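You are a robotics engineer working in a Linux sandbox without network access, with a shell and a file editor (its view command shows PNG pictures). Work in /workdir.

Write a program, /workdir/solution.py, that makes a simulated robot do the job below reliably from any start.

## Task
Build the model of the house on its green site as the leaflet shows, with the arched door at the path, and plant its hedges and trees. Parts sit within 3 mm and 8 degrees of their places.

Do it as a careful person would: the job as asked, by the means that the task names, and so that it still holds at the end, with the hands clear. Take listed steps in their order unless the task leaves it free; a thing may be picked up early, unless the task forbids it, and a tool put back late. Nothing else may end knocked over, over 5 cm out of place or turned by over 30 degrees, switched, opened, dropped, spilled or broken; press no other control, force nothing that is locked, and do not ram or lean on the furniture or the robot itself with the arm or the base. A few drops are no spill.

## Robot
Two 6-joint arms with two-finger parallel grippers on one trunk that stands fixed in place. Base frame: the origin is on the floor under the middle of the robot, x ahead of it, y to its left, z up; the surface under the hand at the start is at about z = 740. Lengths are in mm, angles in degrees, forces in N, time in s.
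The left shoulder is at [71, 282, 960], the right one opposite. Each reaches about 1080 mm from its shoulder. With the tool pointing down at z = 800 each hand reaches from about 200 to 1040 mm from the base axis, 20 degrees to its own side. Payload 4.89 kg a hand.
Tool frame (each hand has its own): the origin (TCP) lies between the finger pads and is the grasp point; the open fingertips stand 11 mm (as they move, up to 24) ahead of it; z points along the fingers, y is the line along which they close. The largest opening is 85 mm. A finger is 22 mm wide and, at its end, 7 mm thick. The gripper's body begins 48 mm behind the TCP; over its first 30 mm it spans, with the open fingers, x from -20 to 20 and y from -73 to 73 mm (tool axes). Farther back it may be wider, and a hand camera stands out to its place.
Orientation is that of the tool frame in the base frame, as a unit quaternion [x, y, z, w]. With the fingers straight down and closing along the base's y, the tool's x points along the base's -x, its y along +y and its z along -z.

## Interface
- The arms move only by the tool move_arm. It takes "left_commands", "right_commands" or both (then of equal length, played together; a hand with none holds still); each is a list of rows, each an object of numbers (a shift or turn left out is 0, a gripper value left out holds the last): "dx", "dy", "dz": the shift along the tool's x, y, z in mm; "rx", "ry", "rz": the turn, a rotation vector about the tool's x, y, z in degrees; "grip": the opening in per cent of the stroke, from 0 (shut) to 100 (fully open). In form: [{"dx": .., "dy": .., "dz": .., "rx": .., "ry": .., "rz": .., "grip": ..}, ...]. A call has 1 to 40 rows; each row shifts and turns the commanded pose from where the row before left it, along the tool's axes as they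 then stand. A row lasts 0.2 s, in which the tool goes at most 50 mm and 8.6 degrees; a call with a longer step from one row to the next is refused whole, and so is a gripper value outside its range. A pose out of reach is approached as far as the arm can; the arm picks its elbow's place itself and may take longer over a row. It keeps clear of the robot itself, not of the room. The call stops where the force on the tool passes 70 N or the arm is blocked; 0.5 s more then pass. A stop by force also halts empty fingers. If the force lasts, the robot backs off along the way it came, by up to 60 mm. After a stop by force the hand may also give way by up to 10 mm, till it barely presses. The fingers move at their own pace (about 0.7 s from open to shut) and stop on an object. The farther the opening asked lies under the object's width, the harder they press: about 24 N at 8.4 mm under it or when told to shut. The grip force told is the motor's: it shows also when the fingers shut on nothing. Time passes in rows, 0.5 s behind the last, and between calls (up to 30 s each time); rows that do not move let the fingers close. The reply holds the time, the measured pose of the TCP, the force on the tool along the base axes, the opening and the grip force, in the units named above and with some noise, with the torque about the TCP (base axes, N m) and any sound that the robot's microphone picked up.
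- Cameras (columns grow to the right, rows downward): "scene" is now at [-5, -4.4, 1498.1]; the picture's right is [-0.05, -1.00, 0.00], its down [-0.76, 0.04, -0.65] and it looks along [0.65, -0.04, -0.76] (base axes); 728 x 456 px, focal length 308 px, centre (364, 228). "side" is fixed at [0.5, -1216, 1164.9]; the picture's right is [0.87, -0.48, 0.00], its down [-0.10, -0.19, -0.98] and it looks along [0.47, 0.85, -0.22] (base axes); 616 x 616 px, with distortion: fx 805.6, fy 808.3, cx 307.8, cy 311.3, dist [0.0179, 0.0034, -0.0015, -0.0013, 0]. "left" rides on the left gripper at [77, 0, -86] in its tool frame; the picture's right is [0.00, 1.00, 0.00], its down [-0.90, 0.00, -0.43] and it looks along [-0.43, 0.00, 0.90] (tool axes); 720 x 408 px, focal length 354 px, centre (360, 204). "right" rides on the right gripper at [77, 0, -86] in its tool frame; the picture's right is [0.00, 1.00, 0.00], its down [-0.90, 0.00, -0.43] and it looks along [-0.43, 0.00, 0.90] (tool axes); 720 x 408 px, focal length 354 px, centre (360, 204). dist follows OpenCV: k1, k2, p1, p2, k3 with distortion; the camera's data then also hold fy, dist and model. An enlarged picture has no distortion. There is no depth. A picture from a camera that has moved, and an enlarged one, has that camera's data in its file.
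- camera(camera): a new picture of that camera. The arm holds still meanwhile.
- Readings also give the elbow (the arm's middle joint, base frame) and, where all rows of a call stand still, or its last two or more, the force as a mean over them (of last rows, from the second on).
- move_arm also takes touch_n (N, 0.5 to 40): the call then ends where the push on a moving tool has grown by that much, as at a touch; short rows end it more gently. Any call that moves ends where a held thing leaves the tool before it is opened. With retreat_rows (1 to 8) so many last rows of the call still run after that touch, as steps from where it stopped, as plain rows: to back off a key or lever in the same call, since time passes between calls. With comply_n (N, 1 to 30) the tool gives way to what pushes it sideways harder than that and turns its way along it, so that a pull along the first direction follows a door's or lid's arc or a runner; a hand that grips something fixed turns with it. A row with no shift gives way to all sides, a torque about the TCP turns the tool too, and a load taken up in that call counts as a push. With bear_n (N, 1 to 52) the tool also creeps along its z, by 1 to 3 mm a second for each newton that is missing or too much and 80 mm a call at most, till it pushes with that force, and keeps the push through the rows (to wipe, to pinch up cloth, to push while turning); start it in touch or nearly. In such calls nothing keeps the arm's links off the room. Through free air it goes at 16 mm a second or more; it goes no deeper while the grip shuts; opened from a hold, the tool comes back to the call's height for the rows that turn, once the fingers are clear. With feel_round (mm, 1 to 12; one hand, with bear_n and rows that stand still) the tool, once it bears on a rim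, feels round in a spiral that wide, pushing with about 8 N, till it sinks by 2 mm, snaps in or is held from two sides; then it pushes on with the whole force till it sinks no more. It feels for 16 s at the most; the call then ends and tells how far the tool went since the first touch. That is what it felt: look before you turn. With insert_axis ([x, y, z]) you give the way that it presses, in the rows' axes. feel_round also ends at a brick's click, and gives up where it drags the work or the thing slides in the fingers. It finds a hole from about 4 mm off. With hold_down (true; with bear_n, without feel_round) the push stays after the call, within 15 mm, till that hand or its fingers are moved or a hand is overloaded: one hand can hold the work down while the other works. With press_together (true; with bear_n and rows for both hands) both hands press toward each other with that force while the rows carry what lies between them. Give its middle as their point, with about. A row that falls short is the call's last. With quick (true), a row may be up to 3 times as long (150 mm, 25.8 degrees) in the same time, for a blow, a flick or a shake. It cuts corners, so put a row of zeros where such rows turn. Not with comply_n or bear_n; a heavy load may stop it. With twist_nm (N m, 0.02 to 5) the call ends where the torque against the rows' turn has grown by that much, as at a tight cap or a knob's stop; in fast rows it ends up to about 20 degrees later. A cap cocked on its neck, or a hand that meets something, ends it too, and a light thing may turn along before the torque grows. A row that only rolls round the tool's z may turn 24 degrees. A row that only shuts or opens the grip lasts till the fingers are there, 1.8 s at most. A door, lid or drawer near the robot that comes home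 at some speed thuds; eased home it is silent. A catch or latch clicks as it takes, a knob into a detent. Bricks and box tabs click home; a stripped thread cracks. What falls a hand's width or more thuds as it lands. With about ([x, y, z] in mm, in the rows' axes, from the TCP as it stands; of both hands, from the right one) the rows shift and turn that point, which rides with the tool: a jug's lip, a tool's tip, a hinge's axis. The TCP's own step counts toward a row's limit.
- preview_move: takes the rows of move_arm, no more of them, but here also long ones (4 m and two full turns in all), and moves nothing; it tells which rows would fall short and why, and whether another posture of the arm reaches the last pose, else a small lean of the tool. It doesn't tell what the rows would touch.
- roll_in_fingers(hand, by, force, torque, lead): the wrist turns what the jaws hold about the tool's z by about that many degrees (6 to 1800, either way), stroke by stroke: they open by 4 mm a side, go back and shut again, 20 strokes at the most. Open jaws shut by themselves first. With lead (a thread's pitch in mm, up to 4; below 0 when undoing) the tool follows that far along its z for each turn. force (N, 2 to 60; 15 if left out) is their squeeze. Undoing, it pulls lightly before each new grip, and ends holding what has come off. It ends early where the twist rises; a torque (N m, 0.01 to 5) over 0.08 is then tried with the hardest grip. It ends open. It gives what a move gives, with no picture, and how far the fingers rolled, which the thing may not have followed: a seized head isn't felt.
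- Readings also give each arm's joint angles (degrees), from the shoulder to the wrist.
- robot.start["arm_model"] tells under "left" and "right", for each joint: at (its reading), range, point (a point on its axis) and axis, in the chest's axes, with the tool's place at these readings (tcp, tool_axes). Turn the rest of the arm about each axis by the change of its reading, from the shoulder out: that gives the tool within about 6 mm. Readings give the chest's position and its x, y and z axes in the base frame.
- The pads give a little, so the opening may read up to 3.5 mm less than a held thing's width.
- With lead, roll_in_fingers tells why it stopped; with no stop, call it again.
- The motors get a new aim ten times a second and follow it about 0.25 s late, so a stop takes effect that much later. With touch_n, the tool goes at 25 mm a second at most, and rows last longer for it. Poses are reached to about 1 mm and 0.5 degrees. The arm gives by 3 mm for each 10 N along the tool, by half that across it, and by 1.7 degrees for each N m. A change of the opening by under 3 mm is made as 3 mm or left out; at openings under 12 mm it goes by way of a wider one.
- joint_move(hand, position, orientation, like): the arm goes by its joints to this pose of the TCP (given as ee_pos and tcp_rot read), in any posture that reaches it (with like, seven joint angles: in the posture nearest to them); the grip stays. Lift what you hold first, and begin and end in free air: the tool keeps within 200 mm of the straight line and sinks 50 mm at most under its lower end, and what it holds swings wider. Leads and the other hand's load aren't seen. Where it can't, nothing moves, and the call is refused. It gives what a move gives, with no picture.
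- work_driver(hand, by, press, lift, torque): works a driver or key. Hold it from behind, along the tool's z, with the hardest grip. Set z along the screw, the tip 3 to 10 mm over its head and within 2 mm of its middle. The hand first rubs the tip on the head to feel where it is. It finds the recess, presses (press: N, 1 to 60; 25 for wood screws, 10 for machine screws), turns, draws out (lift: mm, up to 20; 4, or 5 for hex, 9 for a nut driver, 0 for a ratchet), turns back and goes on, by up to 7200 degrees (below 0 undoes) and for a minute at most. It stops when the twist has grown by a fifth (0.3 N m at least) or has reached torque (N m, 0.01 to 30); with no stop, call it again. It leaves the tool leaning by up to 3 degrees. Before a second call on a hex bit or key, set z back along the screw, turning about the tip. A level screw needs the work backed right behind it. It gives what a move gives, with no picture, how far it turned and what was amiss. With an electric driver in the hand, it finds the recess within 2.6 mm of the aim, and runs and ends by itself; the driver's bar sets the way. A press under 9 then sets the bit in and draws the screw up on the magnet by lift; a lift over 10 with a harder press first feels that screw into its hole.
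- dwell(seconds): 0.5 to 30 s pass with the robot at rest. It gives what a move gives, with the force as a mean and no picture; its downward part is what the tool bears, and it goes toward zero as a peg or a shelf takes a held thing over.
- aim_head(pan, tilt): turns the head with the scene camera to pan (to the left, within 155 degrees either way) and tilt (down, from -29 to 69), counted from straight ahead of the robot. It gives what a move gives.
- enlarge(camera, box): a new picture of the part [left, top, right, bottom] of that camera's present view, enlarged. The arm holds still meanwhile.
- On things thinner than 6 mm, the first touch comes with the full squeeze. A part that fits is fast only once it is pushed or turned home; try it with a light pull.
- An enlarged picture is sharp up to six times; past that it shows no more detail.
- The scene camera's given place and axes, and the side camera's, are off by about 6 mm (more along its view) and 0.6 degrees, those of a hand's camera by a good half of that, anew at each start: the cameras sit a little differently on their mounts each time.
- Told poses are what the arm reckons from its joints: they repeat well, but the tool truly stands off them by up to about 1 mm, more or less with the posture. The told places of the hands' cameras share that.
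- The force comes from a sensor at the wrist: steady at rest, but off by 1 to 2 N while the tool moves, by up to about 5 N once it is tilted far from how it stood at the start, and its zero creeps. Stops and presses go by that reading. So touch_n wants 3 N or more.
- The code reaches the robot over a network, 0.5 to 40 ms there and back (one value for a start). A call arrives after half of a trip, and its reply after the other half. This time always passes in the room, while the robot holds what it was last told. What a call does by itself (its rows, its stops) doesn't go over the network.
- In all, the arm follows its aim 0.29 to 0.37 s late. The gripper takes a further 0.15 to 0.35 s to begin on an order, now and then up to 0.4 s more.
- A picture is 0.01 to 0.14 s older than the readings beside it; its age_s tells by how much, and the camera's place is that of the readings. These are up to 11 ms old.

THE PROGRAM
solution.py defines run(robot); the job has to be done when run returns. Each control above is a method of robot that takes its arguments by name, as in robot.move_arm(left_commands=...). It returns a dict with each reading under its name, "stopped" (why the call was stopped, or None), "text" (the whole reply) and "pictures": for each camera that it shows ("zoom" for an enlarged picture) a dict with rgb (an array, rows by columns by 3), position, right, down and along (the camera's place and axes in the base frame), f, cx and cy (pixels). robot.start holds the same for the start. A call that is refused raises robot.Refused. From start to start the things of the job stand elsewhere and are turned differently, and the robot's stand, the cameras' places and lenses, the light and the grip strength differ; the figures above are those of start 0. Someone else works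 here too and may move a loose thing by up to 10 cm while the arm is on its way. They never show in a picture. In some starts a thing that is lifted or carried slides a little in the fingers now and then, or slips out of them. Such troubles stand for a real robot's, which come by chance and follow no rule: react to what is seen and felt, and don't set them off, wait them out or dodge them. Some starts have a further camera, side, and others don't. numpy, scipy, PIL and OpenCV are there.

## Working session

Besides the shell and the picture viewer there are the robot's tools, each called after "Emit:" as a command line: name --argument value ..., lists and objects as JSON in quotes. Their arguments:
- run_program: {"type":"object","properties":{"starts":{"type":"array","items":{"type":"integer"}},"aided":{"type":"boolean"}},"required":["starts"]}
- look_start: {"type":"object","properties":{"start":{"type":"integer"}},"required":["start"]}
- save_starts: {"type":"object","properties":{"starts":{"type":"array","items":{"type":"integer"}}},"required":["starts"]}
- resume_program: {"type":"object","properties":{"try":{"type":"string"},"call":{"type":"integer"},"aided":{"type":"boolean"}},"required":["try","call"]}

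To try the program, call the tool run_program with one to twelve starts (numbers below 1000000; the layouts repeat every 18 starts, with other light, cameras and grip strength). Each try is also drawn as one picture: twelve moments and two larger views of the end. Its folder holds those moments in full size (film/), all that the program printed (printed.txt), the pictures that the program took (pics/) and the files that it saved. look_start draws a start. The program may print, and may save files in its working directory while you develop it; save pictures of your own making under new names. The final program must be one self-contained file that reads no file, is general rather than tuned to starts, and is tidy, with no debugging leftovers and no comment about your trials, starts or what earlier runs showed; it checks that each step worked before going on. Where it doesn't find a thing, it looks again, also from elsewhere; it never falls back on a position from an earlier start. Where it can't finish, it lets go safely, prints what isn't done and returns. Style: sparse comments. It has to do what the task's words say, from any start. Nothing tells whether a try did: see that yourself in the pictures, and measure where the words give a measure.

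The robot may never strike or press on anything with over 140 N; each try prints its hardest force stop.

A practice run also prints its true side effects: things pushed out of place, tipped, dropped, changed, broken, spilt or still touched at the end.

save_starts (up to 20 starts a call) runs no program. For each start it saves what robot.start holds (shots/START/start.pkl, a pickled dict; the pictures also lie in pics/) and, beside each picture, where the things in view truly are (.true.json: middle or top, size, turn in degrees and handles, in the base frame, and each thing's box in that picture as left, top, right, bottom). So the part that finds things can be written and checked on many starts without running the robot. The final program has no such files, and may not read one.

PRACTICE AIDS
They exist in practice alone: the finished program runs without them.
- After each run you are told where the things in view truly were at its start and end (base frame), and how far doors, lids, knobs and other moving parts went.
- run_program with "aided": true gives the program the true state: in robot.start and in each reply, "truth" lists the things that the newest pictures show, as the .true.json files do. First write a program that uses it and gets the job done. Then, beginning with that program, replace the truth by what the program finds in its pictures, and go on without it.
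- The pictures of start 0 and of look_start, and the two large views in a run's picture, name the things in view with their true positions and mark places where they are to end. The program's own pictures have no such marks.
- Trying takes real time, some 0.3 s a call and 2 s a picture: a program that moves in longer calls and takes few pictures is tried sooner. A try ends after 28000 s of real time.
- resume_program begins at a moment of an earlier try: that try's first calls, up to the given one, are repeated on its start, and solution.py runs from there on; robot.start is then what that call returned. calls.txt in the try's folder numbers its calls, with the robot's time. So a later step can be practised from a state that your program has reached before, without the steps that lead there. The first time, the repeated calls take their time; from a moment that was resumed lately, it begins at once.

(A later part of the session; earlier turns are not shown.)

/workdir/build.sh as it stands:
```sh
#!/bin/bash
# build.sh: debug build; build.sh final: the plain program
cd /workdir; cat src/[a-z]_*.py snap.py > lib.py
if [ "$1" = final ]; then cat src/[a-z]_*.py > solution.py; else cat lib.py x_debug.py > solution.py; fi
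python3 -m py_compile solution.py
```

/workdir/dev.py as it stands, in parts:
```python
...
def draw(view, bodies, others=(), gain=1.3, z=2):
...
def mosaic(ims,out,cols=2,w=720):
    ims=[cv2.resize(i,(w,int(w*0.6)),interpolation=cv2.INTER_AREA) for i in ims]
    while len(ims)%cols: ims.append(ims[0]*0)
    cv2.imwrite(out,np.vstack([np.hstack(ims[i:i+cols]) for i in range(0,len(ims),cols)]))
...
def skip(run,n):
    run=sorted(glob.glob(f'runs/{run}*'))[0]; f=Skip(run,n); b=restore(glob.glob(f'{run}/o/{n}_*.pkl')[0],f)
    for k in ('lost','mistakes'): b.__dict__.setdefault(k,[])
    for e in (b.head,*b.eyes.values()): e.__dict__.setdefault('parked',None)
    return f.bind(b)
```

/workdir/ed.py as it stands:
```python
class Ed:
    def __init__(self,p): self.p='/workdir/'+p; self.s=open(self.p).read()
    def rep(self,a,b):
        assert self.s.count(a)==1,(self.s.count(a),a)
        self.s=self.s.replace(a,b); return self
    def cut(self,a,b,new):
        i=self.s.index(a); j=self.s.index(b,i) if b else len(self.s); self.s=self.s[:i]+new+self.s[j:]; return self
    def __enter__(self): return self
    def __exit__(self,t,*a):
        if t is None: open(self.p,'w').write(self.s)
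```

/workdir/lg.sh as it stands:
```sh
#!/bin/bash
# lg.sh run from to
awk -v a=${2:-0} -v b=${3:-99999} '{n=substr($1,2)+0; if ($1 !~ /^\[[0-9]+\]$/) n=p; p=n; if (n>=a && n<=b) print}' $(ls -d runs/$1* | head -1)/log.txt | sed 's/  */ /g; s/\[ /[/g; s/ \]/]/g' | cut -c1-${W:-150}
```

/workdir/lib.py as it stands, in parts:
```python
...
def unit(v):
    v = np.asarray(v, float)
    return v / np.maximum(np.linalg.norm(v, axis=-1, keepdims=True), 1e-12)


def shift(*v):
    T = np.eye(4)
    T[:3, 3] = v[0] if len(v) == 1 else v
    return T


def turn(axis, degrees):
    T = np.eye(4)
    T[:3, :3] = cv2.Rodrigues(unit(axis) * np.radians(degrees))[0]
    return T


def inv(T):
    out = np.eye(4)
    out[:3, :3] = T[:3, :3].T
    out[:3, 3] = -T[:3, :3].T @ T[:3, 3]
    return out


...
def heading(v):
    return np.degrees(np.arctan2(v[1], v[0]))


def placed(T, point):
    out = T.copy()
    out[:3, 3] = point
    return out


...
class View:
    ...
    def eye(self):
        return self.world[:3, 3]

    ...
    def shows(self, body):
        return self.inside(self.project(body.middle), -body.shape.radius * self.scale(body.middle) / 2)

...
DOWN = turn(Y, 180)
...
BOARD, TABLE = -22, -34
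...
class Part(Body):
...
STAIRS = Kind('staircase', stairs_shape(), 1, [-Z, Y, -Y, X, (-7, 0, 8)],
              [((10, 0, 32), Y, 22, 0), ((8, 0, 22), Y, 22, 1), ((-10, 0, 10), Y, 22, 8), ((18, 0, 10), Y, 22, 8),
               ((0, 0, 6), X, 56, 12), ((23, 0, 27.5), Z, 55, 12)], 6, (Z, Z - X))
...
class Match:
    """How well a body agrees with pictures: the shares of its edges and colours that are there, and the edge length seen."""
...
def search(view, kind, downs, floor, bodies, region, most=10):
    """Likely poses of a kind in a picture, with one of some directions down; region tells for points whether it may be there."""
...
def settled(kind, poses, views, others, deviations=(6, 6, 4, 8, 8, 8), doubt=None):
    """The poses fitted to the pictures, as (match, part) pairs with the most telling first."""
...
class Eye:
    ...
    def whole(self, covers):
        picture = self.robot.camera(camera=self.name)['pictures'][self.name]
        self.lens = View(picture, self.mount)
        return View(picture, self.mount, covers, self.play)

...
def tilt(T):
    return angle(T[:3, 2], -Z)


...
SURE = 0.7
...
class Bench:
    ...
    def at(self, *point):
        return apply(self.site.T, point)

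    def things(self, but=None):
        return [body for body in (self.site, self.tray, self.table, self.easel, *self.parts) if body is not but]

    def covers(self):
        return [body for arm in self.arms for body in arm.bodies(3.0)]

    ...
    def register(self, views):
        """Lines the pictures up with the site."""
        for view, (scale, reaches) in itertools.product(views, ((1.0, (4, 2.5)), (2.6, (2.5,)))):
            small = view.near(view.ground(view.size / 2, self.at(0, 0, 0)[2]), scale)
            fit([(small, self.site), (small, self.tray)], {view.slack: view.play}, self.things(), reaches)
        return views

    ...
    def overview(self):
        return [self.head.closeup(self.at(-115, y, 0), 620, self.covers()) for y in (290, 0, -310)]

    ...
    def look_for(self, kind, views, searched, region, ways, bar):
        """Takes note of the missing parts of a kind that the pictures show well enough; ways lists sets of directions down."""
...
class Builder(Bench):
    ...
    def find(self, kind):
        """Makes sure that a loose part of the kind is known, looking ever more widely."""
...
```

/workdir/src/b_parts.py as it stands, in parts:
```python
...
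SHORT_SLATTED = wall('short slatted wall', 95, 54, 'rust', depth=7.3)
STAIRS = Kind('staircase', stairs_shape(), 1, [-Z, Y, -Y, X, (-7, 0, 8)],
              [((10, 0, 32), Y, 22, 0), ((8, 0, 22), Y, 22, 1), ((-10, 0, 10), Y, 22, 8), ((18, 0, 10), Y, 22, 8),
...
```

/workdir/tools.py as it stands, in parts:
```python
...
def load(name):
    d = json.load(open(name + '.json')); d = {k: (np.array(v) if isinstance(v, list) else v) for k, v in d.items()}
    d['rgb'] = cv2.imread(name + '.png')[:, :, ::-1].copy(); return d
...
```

View /workdir/runs/028_start12989/pics/032_zoom.png

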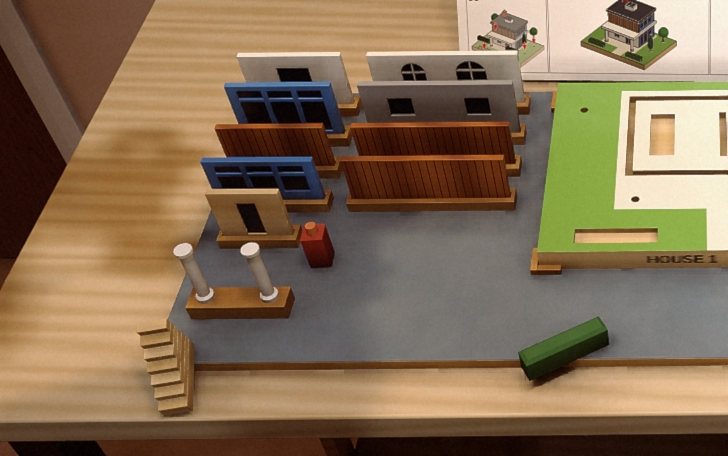

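```bash
cd /workdir && ls runs/028_start12989/o | grep pkl | sort -n | head -12; cat > t16.py <<'E'
from dev import *
import lib
b=skip('028_start12989',68)
b.robot.n=70
views=b.overview()
for arm in b.arms:
    for k in range(2): views.append(b.eyes[arm].whole(b.covers()))
b.register(views)
print([v.eye.round() for v in views])
kind=STAIRS; others,floor=b.things(),b.at(0,0,BOARD)[2]
true=b.at(-261.2,412.8,0.9)
for i,v in enumerate(views):
    t=time.time(); P=search(v,kind,kind.rests,floor,others,b.on_table,5)
    print(i,round(time.time()-t),[(np.linalg.norm(Part(kind,T).middle-true).round(), round(tilt(T@DOWN))) for T in P])
    for m,p in settled(kind,[T for T in P if np.linalg.norm(Part(kind,T).middle-true)<40],views,others,doubt=b.doubt):
        print('   ',round(m.quality,2),round(m.edges,2),(p.middle-true).round(),round(tilt(p.T@DOWN)),round(heading(p.T[:3,0])))
E
python3 t16.py
```

```text
25_survey.pkl
38_step.pkl
39_inspect.pkl
49_measure_load.pkl
59_measure_load.pkl
68_step.pkl
68_survey.pkl
83_hunt.pkl
91_hunt.pkl
99_hunt.pkl
107_hunt.pkl
115_inspect.pkl
[array([   0.,    1., 1496.]), array([   0.,    1., 1496.]), array([   0.,    1., 1496.]), array([ 532.,   38., 1133.]), array([ 571.,  318., 1134.]), array([ 534.,  -37., 1121.]), array([ 574., -318., 1121.])]
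0 6 [(np.float64(13.0), 90), (np.float64(12.0), 0), (np.float64(25.0), 0), (np.float64(24.0), 90), (np.float64(12.0), 0)]
    0.67 0.72 [  6.   6. -10.] 2 20
    0.63 0.72 [ 11.   8. -12.] 94 -22
    0.61 0.62 [ 7.  2. -8.] 0 -169
    0.6 0.61 [20.  5. -5.] 89 96
    0.55 0.58 [21. 10.  1.] 0 -153
1 5 [(np.float64(414.0), 139), (np.float64(414.0), 139), (np.float64(411.0), 0), (np.float64(487.0), 90), (np.float64(483.0), 90)]
2 6 [(np.float64(945.0), 139), (np.float64(951.0), 139), (np.float64(961.0), 139), (np.float64(961.0), 139), (np.float64(950.0), 90)]
3 6 [(np.float64(55.0), 90), (np.float64(63.0), 139), (np.float64(54.0), 0), (np.float64(119.0), 139), (np.float64(84.0), 90)]
4 6 [(np.float64(214.0), 139), (np.float64(174.0), 139), (np.float64(240.0), 139), (np.float64(166.0), 139), (np.float64(180.0), 90)]
5 6 [(np.float64(832.0), 90), (np.float64(837.0), 90), (np.float64(837.0), 90), (np.float64(853.0), 139), (np.float64(836.0), 90)]
6 7 [(np.float64(858.0), 90), (np.float64(857.0), 0), (np.float64(860.0), 139), (np.float64(855.0), 139), (np.float64(487.0), 0)]
```

```bash
cd /workdir && cat >> t16.py <<'E'
P=[T for v in views for T in search(v,kind,kind.rests[:2],floor,others,b.on_table,5)]
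pairs=settled(kind,P,views,others,doubt=b.doubt)
for m,p in pairs[:4]: print('A  ',round(m.quality,2),round(m.edges,2),round(m.evidence,1),(p.middle-true).round(),round(tilt(p.T@DOWN)),round(heading(p.T[:3,0])))
T0=pairs[0][1].T; mid=shift(pairs[0][1].middle)
for m,p in settled(kind,[mid@turn(a,15)@inv(mid)@T0 for a in (X,Y,-X,-Y)],views,others,doubt=b.doubt):
    print('B  ',round(m.quality,2),round(m.edges,2),round(m.evidence,1),(p.middle-true).round(),round(tilt(p.T@DOWN)),round(heading(p.T[:3,0])))
E
sed -i 's/^for i,v in enumerate(views):/for i,v in enumerate([]):/' t16.py; python3 t16.py
```

```text
[array([   0.,    1., 1496.]), array([   0.,    1., 1496.]), array([   0.,    1., 1496.]), array([ 532.,   38., 1133.]), array([ 571.,  318., 1134.]), array([ 534.,  -37., 1121.]), array([ 574., -318., 1121.])]
A   0.67 0.72 3.9 [  6.   6. -10.] 2 20
A   0.61 0.62 2.5 [ 7.  2. -8.] 0 -169
A   0.58 0.57 1.3 [ 468. -126.  -24.] 91 -78
A   0.55 0.58 1.1 [21. 10.  1.] 0 -153
B   0.74 0.78 5.4 [ 5.  4. -6.] 15 11
B   0.7 0.73 4.9 [ 5.  5. -8.] 4 18
B   0.65 0.7 3.5 [  6.   6. -10.] 5 18
B   0.46 0.62 -1.0 [  8.   7. -12.] 23 20
```

```bash
cd /workdir && cat >> t16.py <<'E'
from scipy.spatial.transform import Rotation as Ro
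R=np.eye(4); R[:3,:3]=Ro.from_rotvec([-0.7,-17.3,9.6],degrees=True).as_matrix()
T=b.site.T@placed(R,[-252.9,413.1,-25.3])
m,p=settled(kind,[T],views,others,doubt=b.doubt)[0]
print('T  ',round(m.quality,2),round(m.edges,2),round(m.evidence,1),(p.middle-true).round(),round(tilt(p.T@DOWN)),round(heading(p.T[:3,0])))
for v in views: print(v.shows(p), round(Match(p,[v],others).edges,2),round(Match(p,[v],others).colours,2))
mosaic([draw(v,[p],others) for v in (views[0],views[3],views[4])],'v/a.jpg',3,640)
E
python3 t16.py | tail -8
```

```text
T   0.84 0.82 8.5 [ 0.  0. -0.] 16 10
True 0.88 0.91
False 0.0 0.5
False 0.0 0.5
False 0.92 0.79
True 0.74 0.87
False 0.0 0.5
False 0.0 0.5
```

View /workdir/v/a.jpg

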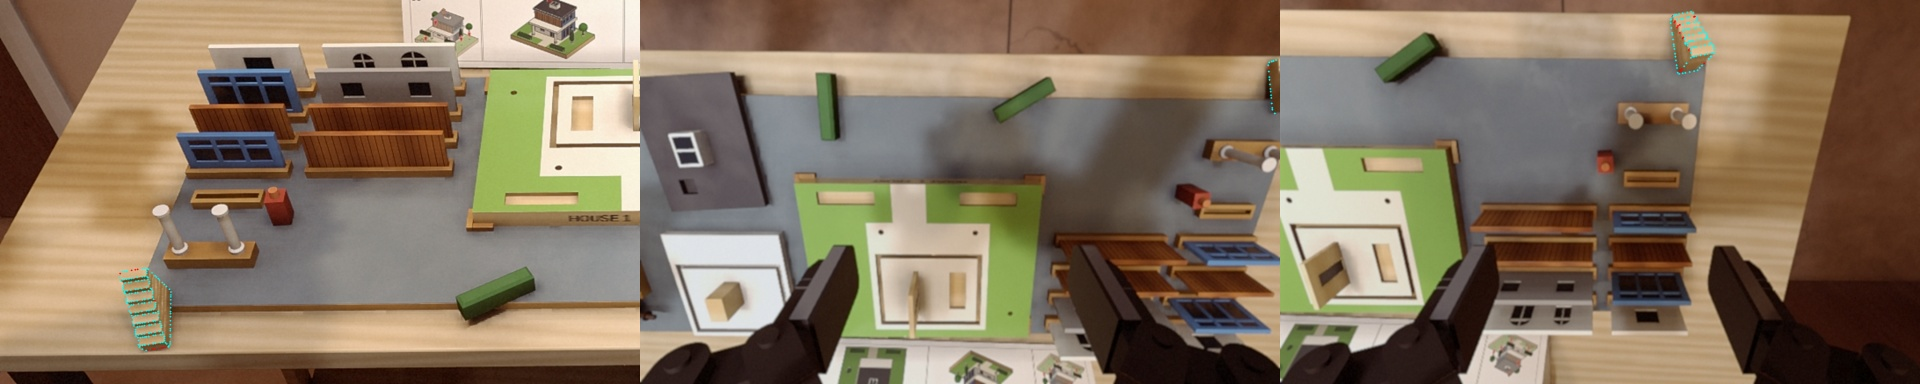

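```bash
cd /workdir && cat > t17.py <<'E'
from dev import *
for run,n,n0 in (('028_start12989',68,70),):
    b=skip(run,n); b.robot.n=n0
    views=b.overview()
    for arm in b.arms:
        for k in range(2): views.append(b.eyes[arm].whole(b.covers()))
    b.register(views)
    kind=STAIRS; true=b.at(-261.2,412.8,0.9)
    for extra in ([(3,0,-10),(-3,0,-10)],[(3,0,-10),(-3,0,-10),(0,3,-10),(0,-3,-10)]):
        t=time.time(); b.look_for(kind,views,views,b.on_table,[kind.rests+[unit(e) for e in extra]],SURE+0.05)
        print(round(time.time()-t),[((p.middle-true).round(),round(tilt(p.T@DOWN)),round(heading(p.T[:3,0]))) for p in b.parts if p.kind is STAIRS])
        b.parts=[p for p in b.parts if p.kind is not STAIRS]
E
python3 t17.py
```

```text
68 [(array([ 0.,  0., -0.]), 16, 10)]
81 [(array([ 0.,  0., -0.]), 16, 10)]
```

```bash
cd /workdir && python3 - <<'E'
from ed import Ed
with Ed('src/b_parts.py') as e:
    e.rep("[-Z, Y, -Y, X, (-7, 0, 8)],","[-Z, Y, -Y, X, (-7, 0, 8), (3, 0, -10), (-3, 0, -10)],")
E
grep -n "rests" src/*.py | cut -c1-170; W=190 ./lg.sh 028_start11878 574 632
```

```text
src/b_parts.py:8:    order: how many turns about z look alike (0: round); rests: the directions that can point down;
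src/b_parts.py:13:    def __init__(self, name, shape, order, rests, pinches, depth, flips=(), foot=None):
src/b_parts.py:15:        self.rests = [unit(r) for r in rests]
src/b_parts.py:53:    rests, flips = ([-Z, Y, -Y], (X, Y, Z)) if arches else ([-Z, Y], (X,))
src/b_parts.py:54:    return Kind(name, wall_shape(length, height, colour, panes, arches), 1 if arches else 2, rests, pinches, depth, flips, (length, 6))
src/f_bench.py:240:                self.look_for(kind, views, views, self.on_table, [kind.rests[:2] if usual else kind.rests], SURE + (0.12 if usual else 0.05))
src/f_bench.py:282:        self.look_for(kind, views, views[:1] + views[-2:], nearby, [kind.rests], SURE + 0.16)
src/f_bench.py:284:            self.look_for(kind, views, views[:1] + views[-2:], nearby, [kind.rests, kind.any_way], SURE + 0.02)
src/g_build.py:181:        turns = [align(part.T[:3, :3] @ rest, -Z) @ placed(part.T, (0, 0, 0)) for rest in part.kind.rests]
[574] measure 0.84/0.77 3 [-44.7 -122.1 -10.9 -0.3 0.3 44.9] 
[574] DONE 15 [0.5 0.4]
[574] STEP 16 round tree
[574] plan 0s right 28.5 [7.1 0. 45.9] w39 stance 12.3 t51 o49
[575] grip 85 85.1 [0. -0.6 0.] 
[576] send r 13 miss [1.1 0.5 0.4] [0. -0. -0.2] F [4.9 -0.1 1.9] T [26 56 -42] w 85.1 
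[579] TROUBLE it is not where it was
[580] send r 10 20 miss [0.2 0. 0.9] [0. -0. -0.] F [4.5 -0.4 1.5] T [25 48 -36] w 85.1 
[581] send r 14 miss [0.8 0.3 0.8] [-0.1 0.1 0.3] F [-1.2 -0.7 -0.5] T [8 -19 -10] w 85.1 
[584] send r 14 miss [0.8 0.3 -0.9] [-0.1 0.1 0.2] F [0.1 1.8 0.8] T [-23 1 8] w 85.1 
[586] send r 15 miss [-0.4 0.2 -0.1] [-0.1 -0.1 -0.2] F [-0.5 0.5 0.4] T [-8 -8 -1] w 85.1 
[588] send r 6 miss [0.3 -0.2 1.] [0.1 0.3 -0.2] F [-1.8 -1.6 -0.1] T [19 -23 -12] w 85.1 
[588] HUNT 22s round tree missing 0 (array([-81.8, -353.4, -6.6]), 76, '')
[591] SURVEY 1s missing []
[591] STEP 16 round tree
[591] plan 0s right 21.0 [7.1 0. 45.9] w39 stance 4.7 t31 o49
[592] send r 11 miss [0.4 0.9 0.2] [-0.2 -0.2 0.3] F [2.8 0.2 1.4] T [14 40 -12] w 85.1 
[595] inspect 2s [-82.1 -389.3 -16. -76.1 -0.3 -0.2] 
[595] plan 0s right 20.3 [7.1 0. 45.9] w39 stance 4.0 t31 o49
[596] grip 49 49.2 [2.6 0. 1.1] 
[597] send r 3 miss [0.3 -0.4 -0.6] [0.3 0.2 0.2] F [3.1 0.4 1.4] T [9 43 -16] w 49.2 
[598] send r 15 6 miss [0. -1. -0.4] [0.4 0.2 -0.3] F [2.7 0.1 1.3] T [12 39 -13] w 49.2 
[599] send r 1 miss [0.1 -0.8 -0.2] [0.4 0.2 -0.3] F [2.7 0.5 1.3] T [7 39 -12] w 49.2 
[600] grip 0 38.4 [2.8 0.4 1.1] 
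[601] send r 7 miss [0.2 -0.3 0.1] [0.1 0. -0.2] F [3.1 0.1 0.8] T [8 42 -14] w 38.4 
[602] send r 38 miss [1.5 -0.9 0.1] [-0.2 0.1 -0.1] F [3.5 -2.7 1.2] T [40 45 4] w 38.4 
[605] measure 0.80/0.61 3 [36. 109.8 24.9 -0.8 0.5 -45.2] 
[605] in hand [-0.4 -0.3 0.7 0.5 0.2 -0.4] 
[606] send r 7 10 miss [0.8 0.2 -0.3] [0.1 0.1 -0.] F [3.9 -3. 1.] T [39 49 6] w 38.4 
[607] send r 7 7 miss [0.8 0. -0.3] [0. 0.2 -0.1] F [3.9 -3. 1.7] T [46 50 3] w 38.4 
[608] send r 2 8 miss [0.4 0. 0.9] [-0. 0.1 -0.1] F [3.9 -3.2 3.9] T [41 51 4] w 38.4 
[611] measure 0.86/0.56 3 [34.8 112.4 -11.5 0. 0.6 -44.5] 
[611] in hand [-0. -0.1 -0.2 -0.5 0.5 -0.6] 
[612] send r 1 miss [0.3 0. -0.6] [0.1 0.1 -0.] F [3.7 -3.1 2.2] T [42 45 8] w 38.4 
[613] grip 46 46.7 [3.4 -2.5 1.3] 
[614] send r 8 miss [0.7 0.4 -0.2] [0.1 0.1 -0.] F [3.8 -3. 1.3] T [43 46 6] w 46.7 
[617] measure 0.91/0.71 3 [35. 112.3 -11.5 0.3 0.1 -44.5] 
[617] DONE 16 [0.6 0.3]
[617] STEP 17 round tree
[617] plan 1s right 36.2 [3.2 0. 49.8] w39 stance 15.9 t53 o49
[618] grip 85 85.1 [4.1 -3. 1.] 
[619] send r 37 miss [-82.9 680.6 115.1] [-74.1 -62.8 -16.] F [3.6 -3. 1.] T [42 42 5] w 85.1 STOP None[45.2 53.4 53.2 106.7 135.2 90.6]
[619] TROUBLE stopped on the way
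[620] send r 10 20 miss [0. -0.2 0.] [0.1 -0. 0.1] F [3.8 -3.3 0.7] T [40 44 4] w 85.1 
[621] send r 18 miss [-0.7 -0.3 -2.4] [0.2 -0.3 0.1] F [-1. -0.6 -0.2] T [5 -14 -9] w 85.1 
[624] SURVEY 2s missing []
[624] STEP 17 round tree
[624] plan 1s right 36.4 [3.2 0. 49.8] w39 stance 16.1 t53 o49
[625] send r 19 miss [0. -0.6 -0.5] [0. 0.1 0.] F [-1.4 2.3 -0.8] T [-14 3 -2] w 85.1 
[628] inspect 2s [-31.8 -413.8 1.7 2.4 101.5 -56.3] 
[628] plan 0s right 34.6 [3.2 0. 49.8] w39 stance 14.3 t53 o49
[629] grip 49 49.2 [-1.6 2.4 -0.8] 
[630] send r 3 miss [0.4 0.5 -0.1] [0. 0.1 -0.3] F [-2. 2.2 -0.3] T [-15 -7 -8] w 49.2 
[631] send r 15 6 miss [-0.1 0.5 -0.4] [0.1 0.1 0.2] F [-1. 2.3 -0.2] T [-17 -3 4] w 49.2 
[632] send r 1 miss [-0.1 0.3 -0.4] [0.1 0.1 0.2] F [-0.9 2.4 -0.2] T [-19 -1 5] w 49.2 
```

```bash
cd /workdir && cat src/d_arms.py; grep -E "^ *(61[5-9]|62[0-2])" runs/028_start11878/calls.txt | cut -c1-300
```

```text
# ---------------------------------------------------------------- the arms

class Trouble(Exception):
    """A step did not go as it should; weight is how many of the step's attempts that uses up."""
    weight = 1


class Unseen(Trouble):
    weight = 4


class Dropped(Trouble):
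    def __init__(self, part):
        super().__init__('it slipped out of the fingers')
        self.part = part


def between(A, B, s, spin=0.0):
    """The pose a share s of the way from A to B; spin adds whole turns about the tool's z."""
    lean = align(A[:3, 2], B[:3, 2])
    roll = heading(A[:3, :3].T @ lean[:3, :3].T @ B[:3, 0])
    T = untwist(twist(lean) * s) @ A @ turn(Z, (roll + spin) * s)
    return placed(T, A[:3, 3] + s * (B[:3, 3] - A[:3, 3]))


def line(A, B, step=45.0, swing=7.5, spin=0.0):
    far, turned = gap(A, B)
    if spin:
        turned = 360 - turned + 2 * angle(A[:3, 2], B[:3, 2])
    count = int(max(far / step, turned / swing)) + 1
    return [between(A, B, (k + 1) / count, spin) for k in range(count)]


@lru_cache(None)
def link(length, radius):
    return Shape().solid([apply(turn(Z, a), (radius, 0, z)) for a in range(0, 360, 45) for z in (-radius, length + radius)])


class Arm:
    def __init__(self, robot, side):
        self.robot, self.side = robot, side
        self.read(robot.start)
        self.aim = self.pose
        model = robot.start['arm_model'][side]
        chest = np.array(robot.start['chest axes'], float)
        self.live = [k for k, (low, high) in enumerate(model['range']) if high > low]
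        self.limits = np.array(model['range'], float)[self.live]
        self.limits[2, 0] += 14  # an elbow that is nearly straight leaves no room to lift
        self.points = np.array(model['point'], float)[self.live] @ chest + robot.start['chest position']
        self.axes = unit(np.array(model['axis'], float)[self.live] @ chest)
        self.zero, self.zero_pose = self.joints, self.pose
        self.outward = np.sign(self.points[0, 1])
        self.home = shift(self.points[0] + [290, 270 * self.outward, 110]) @ DOWN
        self.load = self.hold = None  # the part in the fingers, and the tool's pose on it
        self.beside = []  # the other hand where it is parked

    def read(self, reply):
        self.reply = reply
        self.pose = shift(reply[self.side + '_ee_pos'])
        self.pose[:3, :3] = Rotation.from_quat(reply[self.side + '_tcp_rot']).as_matrix()
        self.force = np.array(reply[self.side + '_force'], float)
        self.width = reply[self.side + '_gripper_width']

    @property
    def joints(self):
        return np.array(self.reply[self.side + '_joint angles'], float)[self.live]

    def forward(self, joints):
        T, points, axes = np.eye(4), [], []
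        for point, axis, change in zip(self.points, self.axes, joints - self.zero):
            points.append(apply(T, point))
            axes.append(T[:3, :3] @ axis)
            step = turn(axis, change)
            T = T @ placed(step, point - step[:3, :3] @ point)
        return T @ self.zero_pose, np.array(points), np.array(axes)

    def bodies(self, grow=0.0):
        _, points, axes = self.forward(self.joints)
        elbow = points[2] + axes[2] * (axes[2] @ (points[1] - points[2]))
        points = [points[1], elbow, *points[2:]]
        links = [Body(link(round(np.linalg.norm(b - a)), radius), placed(align(Z, b - a), a))
                 for a, b, radius in zip(points, points[1:], (65, 75, 55, 55, 55))]
        return links + [Body(gripper(round(self.width), grow), self.pose)]

    def trace(self, joints, poses, margin):
        """The joint angles at the end of a run of poses, or None where the arm cannot follow; the last joint is unbounded."""
        low, high = np.minimum(self.limits[:, 0] + margin, joints - 1), np.maximum(self.limits[:, 1] - margin, joints + 1)
        for goal in poses:
            for _ in range(12):
                T, points, axes = self.forward(joints)
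                miss = np.r_[(goal[:3, 3] - T[:3, 3]) / 300, np.radians(twist(goal @ inv(T))[3:])]
                if np.abs(miss).max() < 0.002:
                    break
                J = np.c_[np.cross(axes, T[:3, 3] - points) / 300, axes].T
                joints = joints + np.degrees(np.clip(np.linalg.solve(J.T @ J + 1e-4 * np.eye(6), J.T @ miss), -0.4, 0.4))
            else:
                return None
            if ((joints < low) | (joints > high))[:-1].any() or np.linalg.norm(np.cross(axes[3], axes[5])) < 0.3:
                return None
        return joints

    def reaches(self, T, obstacles=()):
        """Whether the tool can work at T, with the wrist clear of the obstacles."""
        joints = self.trace(self.zero, line(self.zero_pose, T, 250, 60), 14)
        if joints is None or abs((joints[-1] + 180) % 360 - 180) > self.limits[-1, 1] - 7:
            return False
        _, points, _ = self.forward(joints)
        wrist = np.vstack([np.linspace(a, b, 4) for a, b in zip(points[2:], points[3:])])
        if any(body.shape.distance(apply(inv(body.world), wrist), 70) < 70 for body in (*obstacles, *self.beside)):
            return False
        return clearance(gripper(85), T, self.beside, 40) >= 40

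    def way(self, start, joints, goal, step=45.0):
        """Poses from start to goal that keep the wrist within its stops, and the joint angles at the end."""
        roll = heading(start[:3, :3].T @ align(goal[:3, 2], start[:3, 2])[:3, :3] @ goal[:3, 0])
        for spin in (0, -360 * np.sign(roll)):
            poses = line(start, goal, step, spin=spin)
            end = self.trace(joints, poses[3::4] + poses[-1:], 6)
            if end is not None and abs(end[-1]) < self.limits[-1, 1] - 1:
                return poses, end
        raise Trouble('out of reach')

    def send(self, poses, rest=0, **options):
        """Runs through the poses, one a row; tells whether the arm got to the end."""
        rows = []
        for A, B in zip([self.aim] + poses, poses):
            rows.append(dict(zip(('dx', 'dy', 'dz', 'rx', 'ry', 'rz'), twist(inv(A) @ B).tolist())))
        rows += [{}] * rest
        for k in range(0, len(rows), 40):
            self.read(self.robot.move_arm(**{self.side + '_commands': rows[k:k + 40]}, **options))
            self.aim = (poses[:k + 40] or [self.aim])[-1]
            far, turned = gap(self.pose, self.aim)
            why = self.reply['stopped'] or ''
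            short = bool(why) or far > 6 or turned > 3
            if short:
                self.aim = self.pose
            if self.load:
                self.load.T = self.pose @ inv(self.hold)
                if self.width < 2 or 'left the tool' in why:
                    part, self.load = self.load, None
                    raise Dropped(part)
            if 'passed its limit' in why:
                raise Trouble('the hand ran into something')
            if short:
                return False
        return True

    def go(self, *goals, step=45.0):
        """Moves through free air, with a pause at each goal, and takes out the drift of the aim."""
        poses, joints, start = [], self.joints, self.aim
        for goal in goals:
            if max(gap(start, goal)) > 0.2:
                more, joints = self.way(start, joints, goal, step)
                poses, start = poses + more + [goal] * 2, goal
        if not self.send(poses):
            raise Trouble('stopped on the way')
        self.aim = between(self.aim, self.pose, 0.75)

    def feel(self, goal, force=5.0, step=4.0):
        """Moves straight toward a pose; tells whether something was touched first."""
        return not self.send(line(self.aim, goal, step, 2), touch_n=force)

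    def grip(self, opening):
        self.read(self.robot.move_arm(**{self.side + '_commands': [{'grip': float(np.clip(opening / 0.85, 0, 100))}, {}]}))


class Eye:
    """A camera, on a hand or on the head."""

    def __init__(self, robot, arm=None):
        self.robot, self.arm, self.name = robot, arm, arm.side if arm else 'scene'
        self.mount, self.play = Mount(), (0.8, 0.2) if arm else (0.3, 0.03)
        self.lens = View(robot.start['pictures'][self.name], self.mount)
        self.parked = None  # how the camera stands off its told pose while the arm is parked

    @property
    def view(self):
        """The camera's geometry as it stands now."""
        if self.arm:
            self.lens.slack.T = self.arm.pose @ CAMERA
        return self.lens

    def whole(self, covers):
        picture = self.robot.camera(camera=self.name)['pictures'][self.name]
        self.lens = View(picture, self.mount)
        return View(picture, self.mount, covers, self.play)

    def closeup(self, point, width, covers):
        view = self.view
        half = view.size / 2 * np.clip(width * view.scale(point) / view.size[0], 1 / 6, 1)
        middle = np.clip(view.project(point), half, view.size - half)
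        box = np.r_[middle - half, middle + half].round(1).tolist()
        view = View(self.robot.enlarge(camera=self.name, box=box)['pictures']['zoom'], self.mount, covers, self.play)
        if self.parked is not None and gap(self.arm.pose, self.arm.home)[0] < 10:
            view.slack.anchor = view.slack.T = view.slack.T @ self.parked
            view.play = view.play / 2
        return view


def looking_at(point, far, yaw, pitch):
    """The tool pose whose camera looks at a point, toward yaw and by pitch off the vertical."""
    T = turn(Z, yaw) @ turn(Y, 25.5 - pitch) @ DOWN
    return placed(T, point - apply(T @ CAMERA, Z * far))
615 990.9 s enlarge
616 990.9 s enlarge
617 990.9 s camera
618 994.7 s move_arm
619 1021.0 s move_arm
620 1023.6 s move_arm
621 1027.9 s move_arm
622 1028.0 s enlarge
```

```bash
cd /workdir && python3 - <<'E'
import pickle,numpy as np
f=open('runs/028_start11878/replies.pkl','rb');R=[]
while True:
    try:R.append(pickle.load(f))
    except EOFError:break
for n in (618,619,620,621):
    r=R[n]; print(n,r.get('stopped'),r['right_ee_pos'],r['right_joint angles'],r['right_elbow'],r['left_ee_pos']); print(r.get('text','')[:700].replace('\n',' | '))
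E
grep -c "stopped on the way" runs/02[4568]*/printed.txt | grep -v ":0"
```

```text
618 None [698.0, 99.6, 866.9] [41.8, 56.6, 0.0, 57.9, 118.0, 135.0, 85.8] [320.1, -179.0, 1194.0] [560.4, 337.3, 1113.9]
clock: 994.7 | left_ee_pos: [560.4, 337.3, 1113.9] | left_tcp_rot: [0.564, 0.776, -0.164, 0.229] | left_force: [1.4, 0.4, -0.1] | left_mean force: [1.41, 0.54, -0.18] | left_wrist_torque: [0.01, 0.2, -0.1] | left_gripper_width: 85.1 | left_finger_force: 0.0 | left_joint angles: [-22.0, -6.2, 0.0, 105.1, 96.5, 57.4, -94.7] | left_elbow: [20.0, 396.0, 1383.0] | right_ee_pos: [698.0, 99.6, 866.9] | right_tcp_rot: [0.357, 0.852, -0.143, 0.356] | right_force: [4.1, -3.0, 1.0] | right_mean force: [3.87, -3.06, 1.1] | right_wrist_torque: [0.41, 0.47, 0.02] | right_gripper_width: 85.1 | right_finger_force: 0.0 | right_joint angles: [41.8, 56.6, 0.0, 57.9, 118.0, 135.0, 85.8] | right_elbow: [320.1, -179.0, 1194.0] | right joints allow a 
619 None [662.7, 133.3, 930.8] [45.2, 53.4, 0.0, 53.2, 106.7, 135.2, 90.6] [296.1, -173.0, 1212.9] [560.5, 337.2, 1113.9]
clock: 1021.0 | left_ee_pos: [560.5, 337.2, 1113.9] | left_tcp_rot: [0.564, 0.776, -0.164, 0.229] | left_force: [1.3, 1.0, -0.3] | left_wrist_torque: [-0.08, 0.2, -0.11] | left_gripper_width: 85.1 | left_finger_force: 0.1 | left_joint angles: [-22.0, -6.2, 0.0, 105.1, 96.5, 57.4, -94.7] | left_elbow: [20.0, 396.0, 1383.0] | right_ee_pos: [662.7, 133.3, 930.8] | right_tcp_rot: [0.357, 0.851, -0.144, 0.356] | right_force: [3.6, -3.0, 1.0] | right_wrist_torque: [0.42, 0.42, 0.05] | right_gripper_width: 85.1 | right_finger_force: 0.0 | right_joint angles: [45.2, 53.4, 0.0, 53.2, 106.7, 135.2, 90.6] | right_elbow: [296.1, -173.0, 1212.9] | right hand out of reach, approached as far as the arm can: row 6 (row 6: the arm would meet
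620 None [662.7, 133.1, 980.8] [45.2, 51.3, 0.0, 49.6, 101.0, 135.1, 90.6] [289.0, -179.9, 1225.1] [560.4, 337.3, 1113.9]
clock: 1023.6 | left_ee_pos: [560.4, 337.3, 1113.9] | left_tcp_rot: [0.564, 0.776, -0.164, 0.229] | left_force: [1.3, 0.5, -0.3] | left_wrist_torque: [-0.02, 0.2, -0.1] | left_gripper_width: 85.1 | left_finger_force: 0.0 | left_joint angles: [-22.0, -6.2, 0.0, 105.1, 96.5, 57.4, -94.7] | left_elbow: [20.0, 396.0, 1383.0] | right_ee_pos: [662.7, 133.1, 980.8] | right_tcp_rot: [0.357, 0.852, -0.143, 0.356] | right_force: [3.8, -3.3, 0.7] | right_wrist_torque: [0.4, 0.44, 0.04] | right_gripper_width: 85.1 | right_finger_force: 0.1 | right_joint angles: [45.2, 51.3, 0.0, 49.6, 101.0, 135.1, 90.6] | right_elbow: [289.0, -179.9, 1225.1] | right joints allow a turn about the tool's z of: [80.0, -260.0] | chest position: [0.0, -0.0, 9
621 None [559.0, -451.6, 1111.9] [-34.9, -2.9, 0.0, 100.4, 86.9, 58.7, -110.1] [45.9, -402.2, 1384.0] [560.5, 337.2, 1113.9]
clock: 1027.9 | left_ee_pos: [560.5, 337.2, 1113.9] | left_tcp_rot: [0.564, 0.776, -0.164, 0.229] | left_force: [2.0, 0.8, -0.7] | left_mean force: [1.96, 0.81, -0.52] | left_wrist_torque: [-0.09, 0.26, -0.15] | left_gripper_width: 85.1 | left_finger_force: 0.1 | left_joint angles: [-22.0, -6.2, 0.0, 105.1, 96.5, 57.4, -94.7] | left_elbow: [20.0, 396.0, 1383.0] | right_ee_pos: [559.0, -451.6, 1111.9] | right_tcp_rot: [-0.565, 0.775, 0.165, 0.229] | right_force: [-1.0, -0.6, -0.2] | right_mean force: [-1.8, -0.83, -0.04] | right_wrist_torque: [0.05, -0.14, -0.09] | right_gripper_width: 85.1 | right_finger_force: 0.1 | right_joint angles: [-34.9, -2.9, 0.0, 100.4, 86.9, 58.7, -110.1] | right_elbow: [45.9, -402.2, 1384.0] | right j
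runs/028_start11878/printed.txt:1
```

```bash
cd /workdir && python3 - <<'E'
import pickle,numpy as np
f=open('runs/028_start11878/replies.pkl','rb');R=[]
while True:
    try:R.append(pickle.load(f))
    except EOFError:break
t=R[619]['text']; print(t[t.find('right hand out'):][:700])
E
```

```text
right hand out of reach, approached as far as the arm can: row 6 (row 6: the arm would meet the other arm; short by 25.0 mm and 0.0 degrees)
right joints allow a turn about the tool's z of: [80.0, -260.0]
chest position: [-0.1, -0.0, 960.0]
chest axes: [[1.0, 0.0001, 0.0], [-0.0001, 1.0, 0.0], [0.0, 0.0, 1.0]]
head pan, tilt: [-1.7, 49.4]
```

```bash
cd /workdir && ./build.sh && ls resume.txt stop.txt 2>&1; df -h /workdir | tail -1; du -sh runs
```

```text
ls: cannot access 'resume.txt': No such file or directory
ls: cannot access 'stop.txt': No such file or directory
/dev/vda        252G   11G   71G  13% /
8.7G	runs
```

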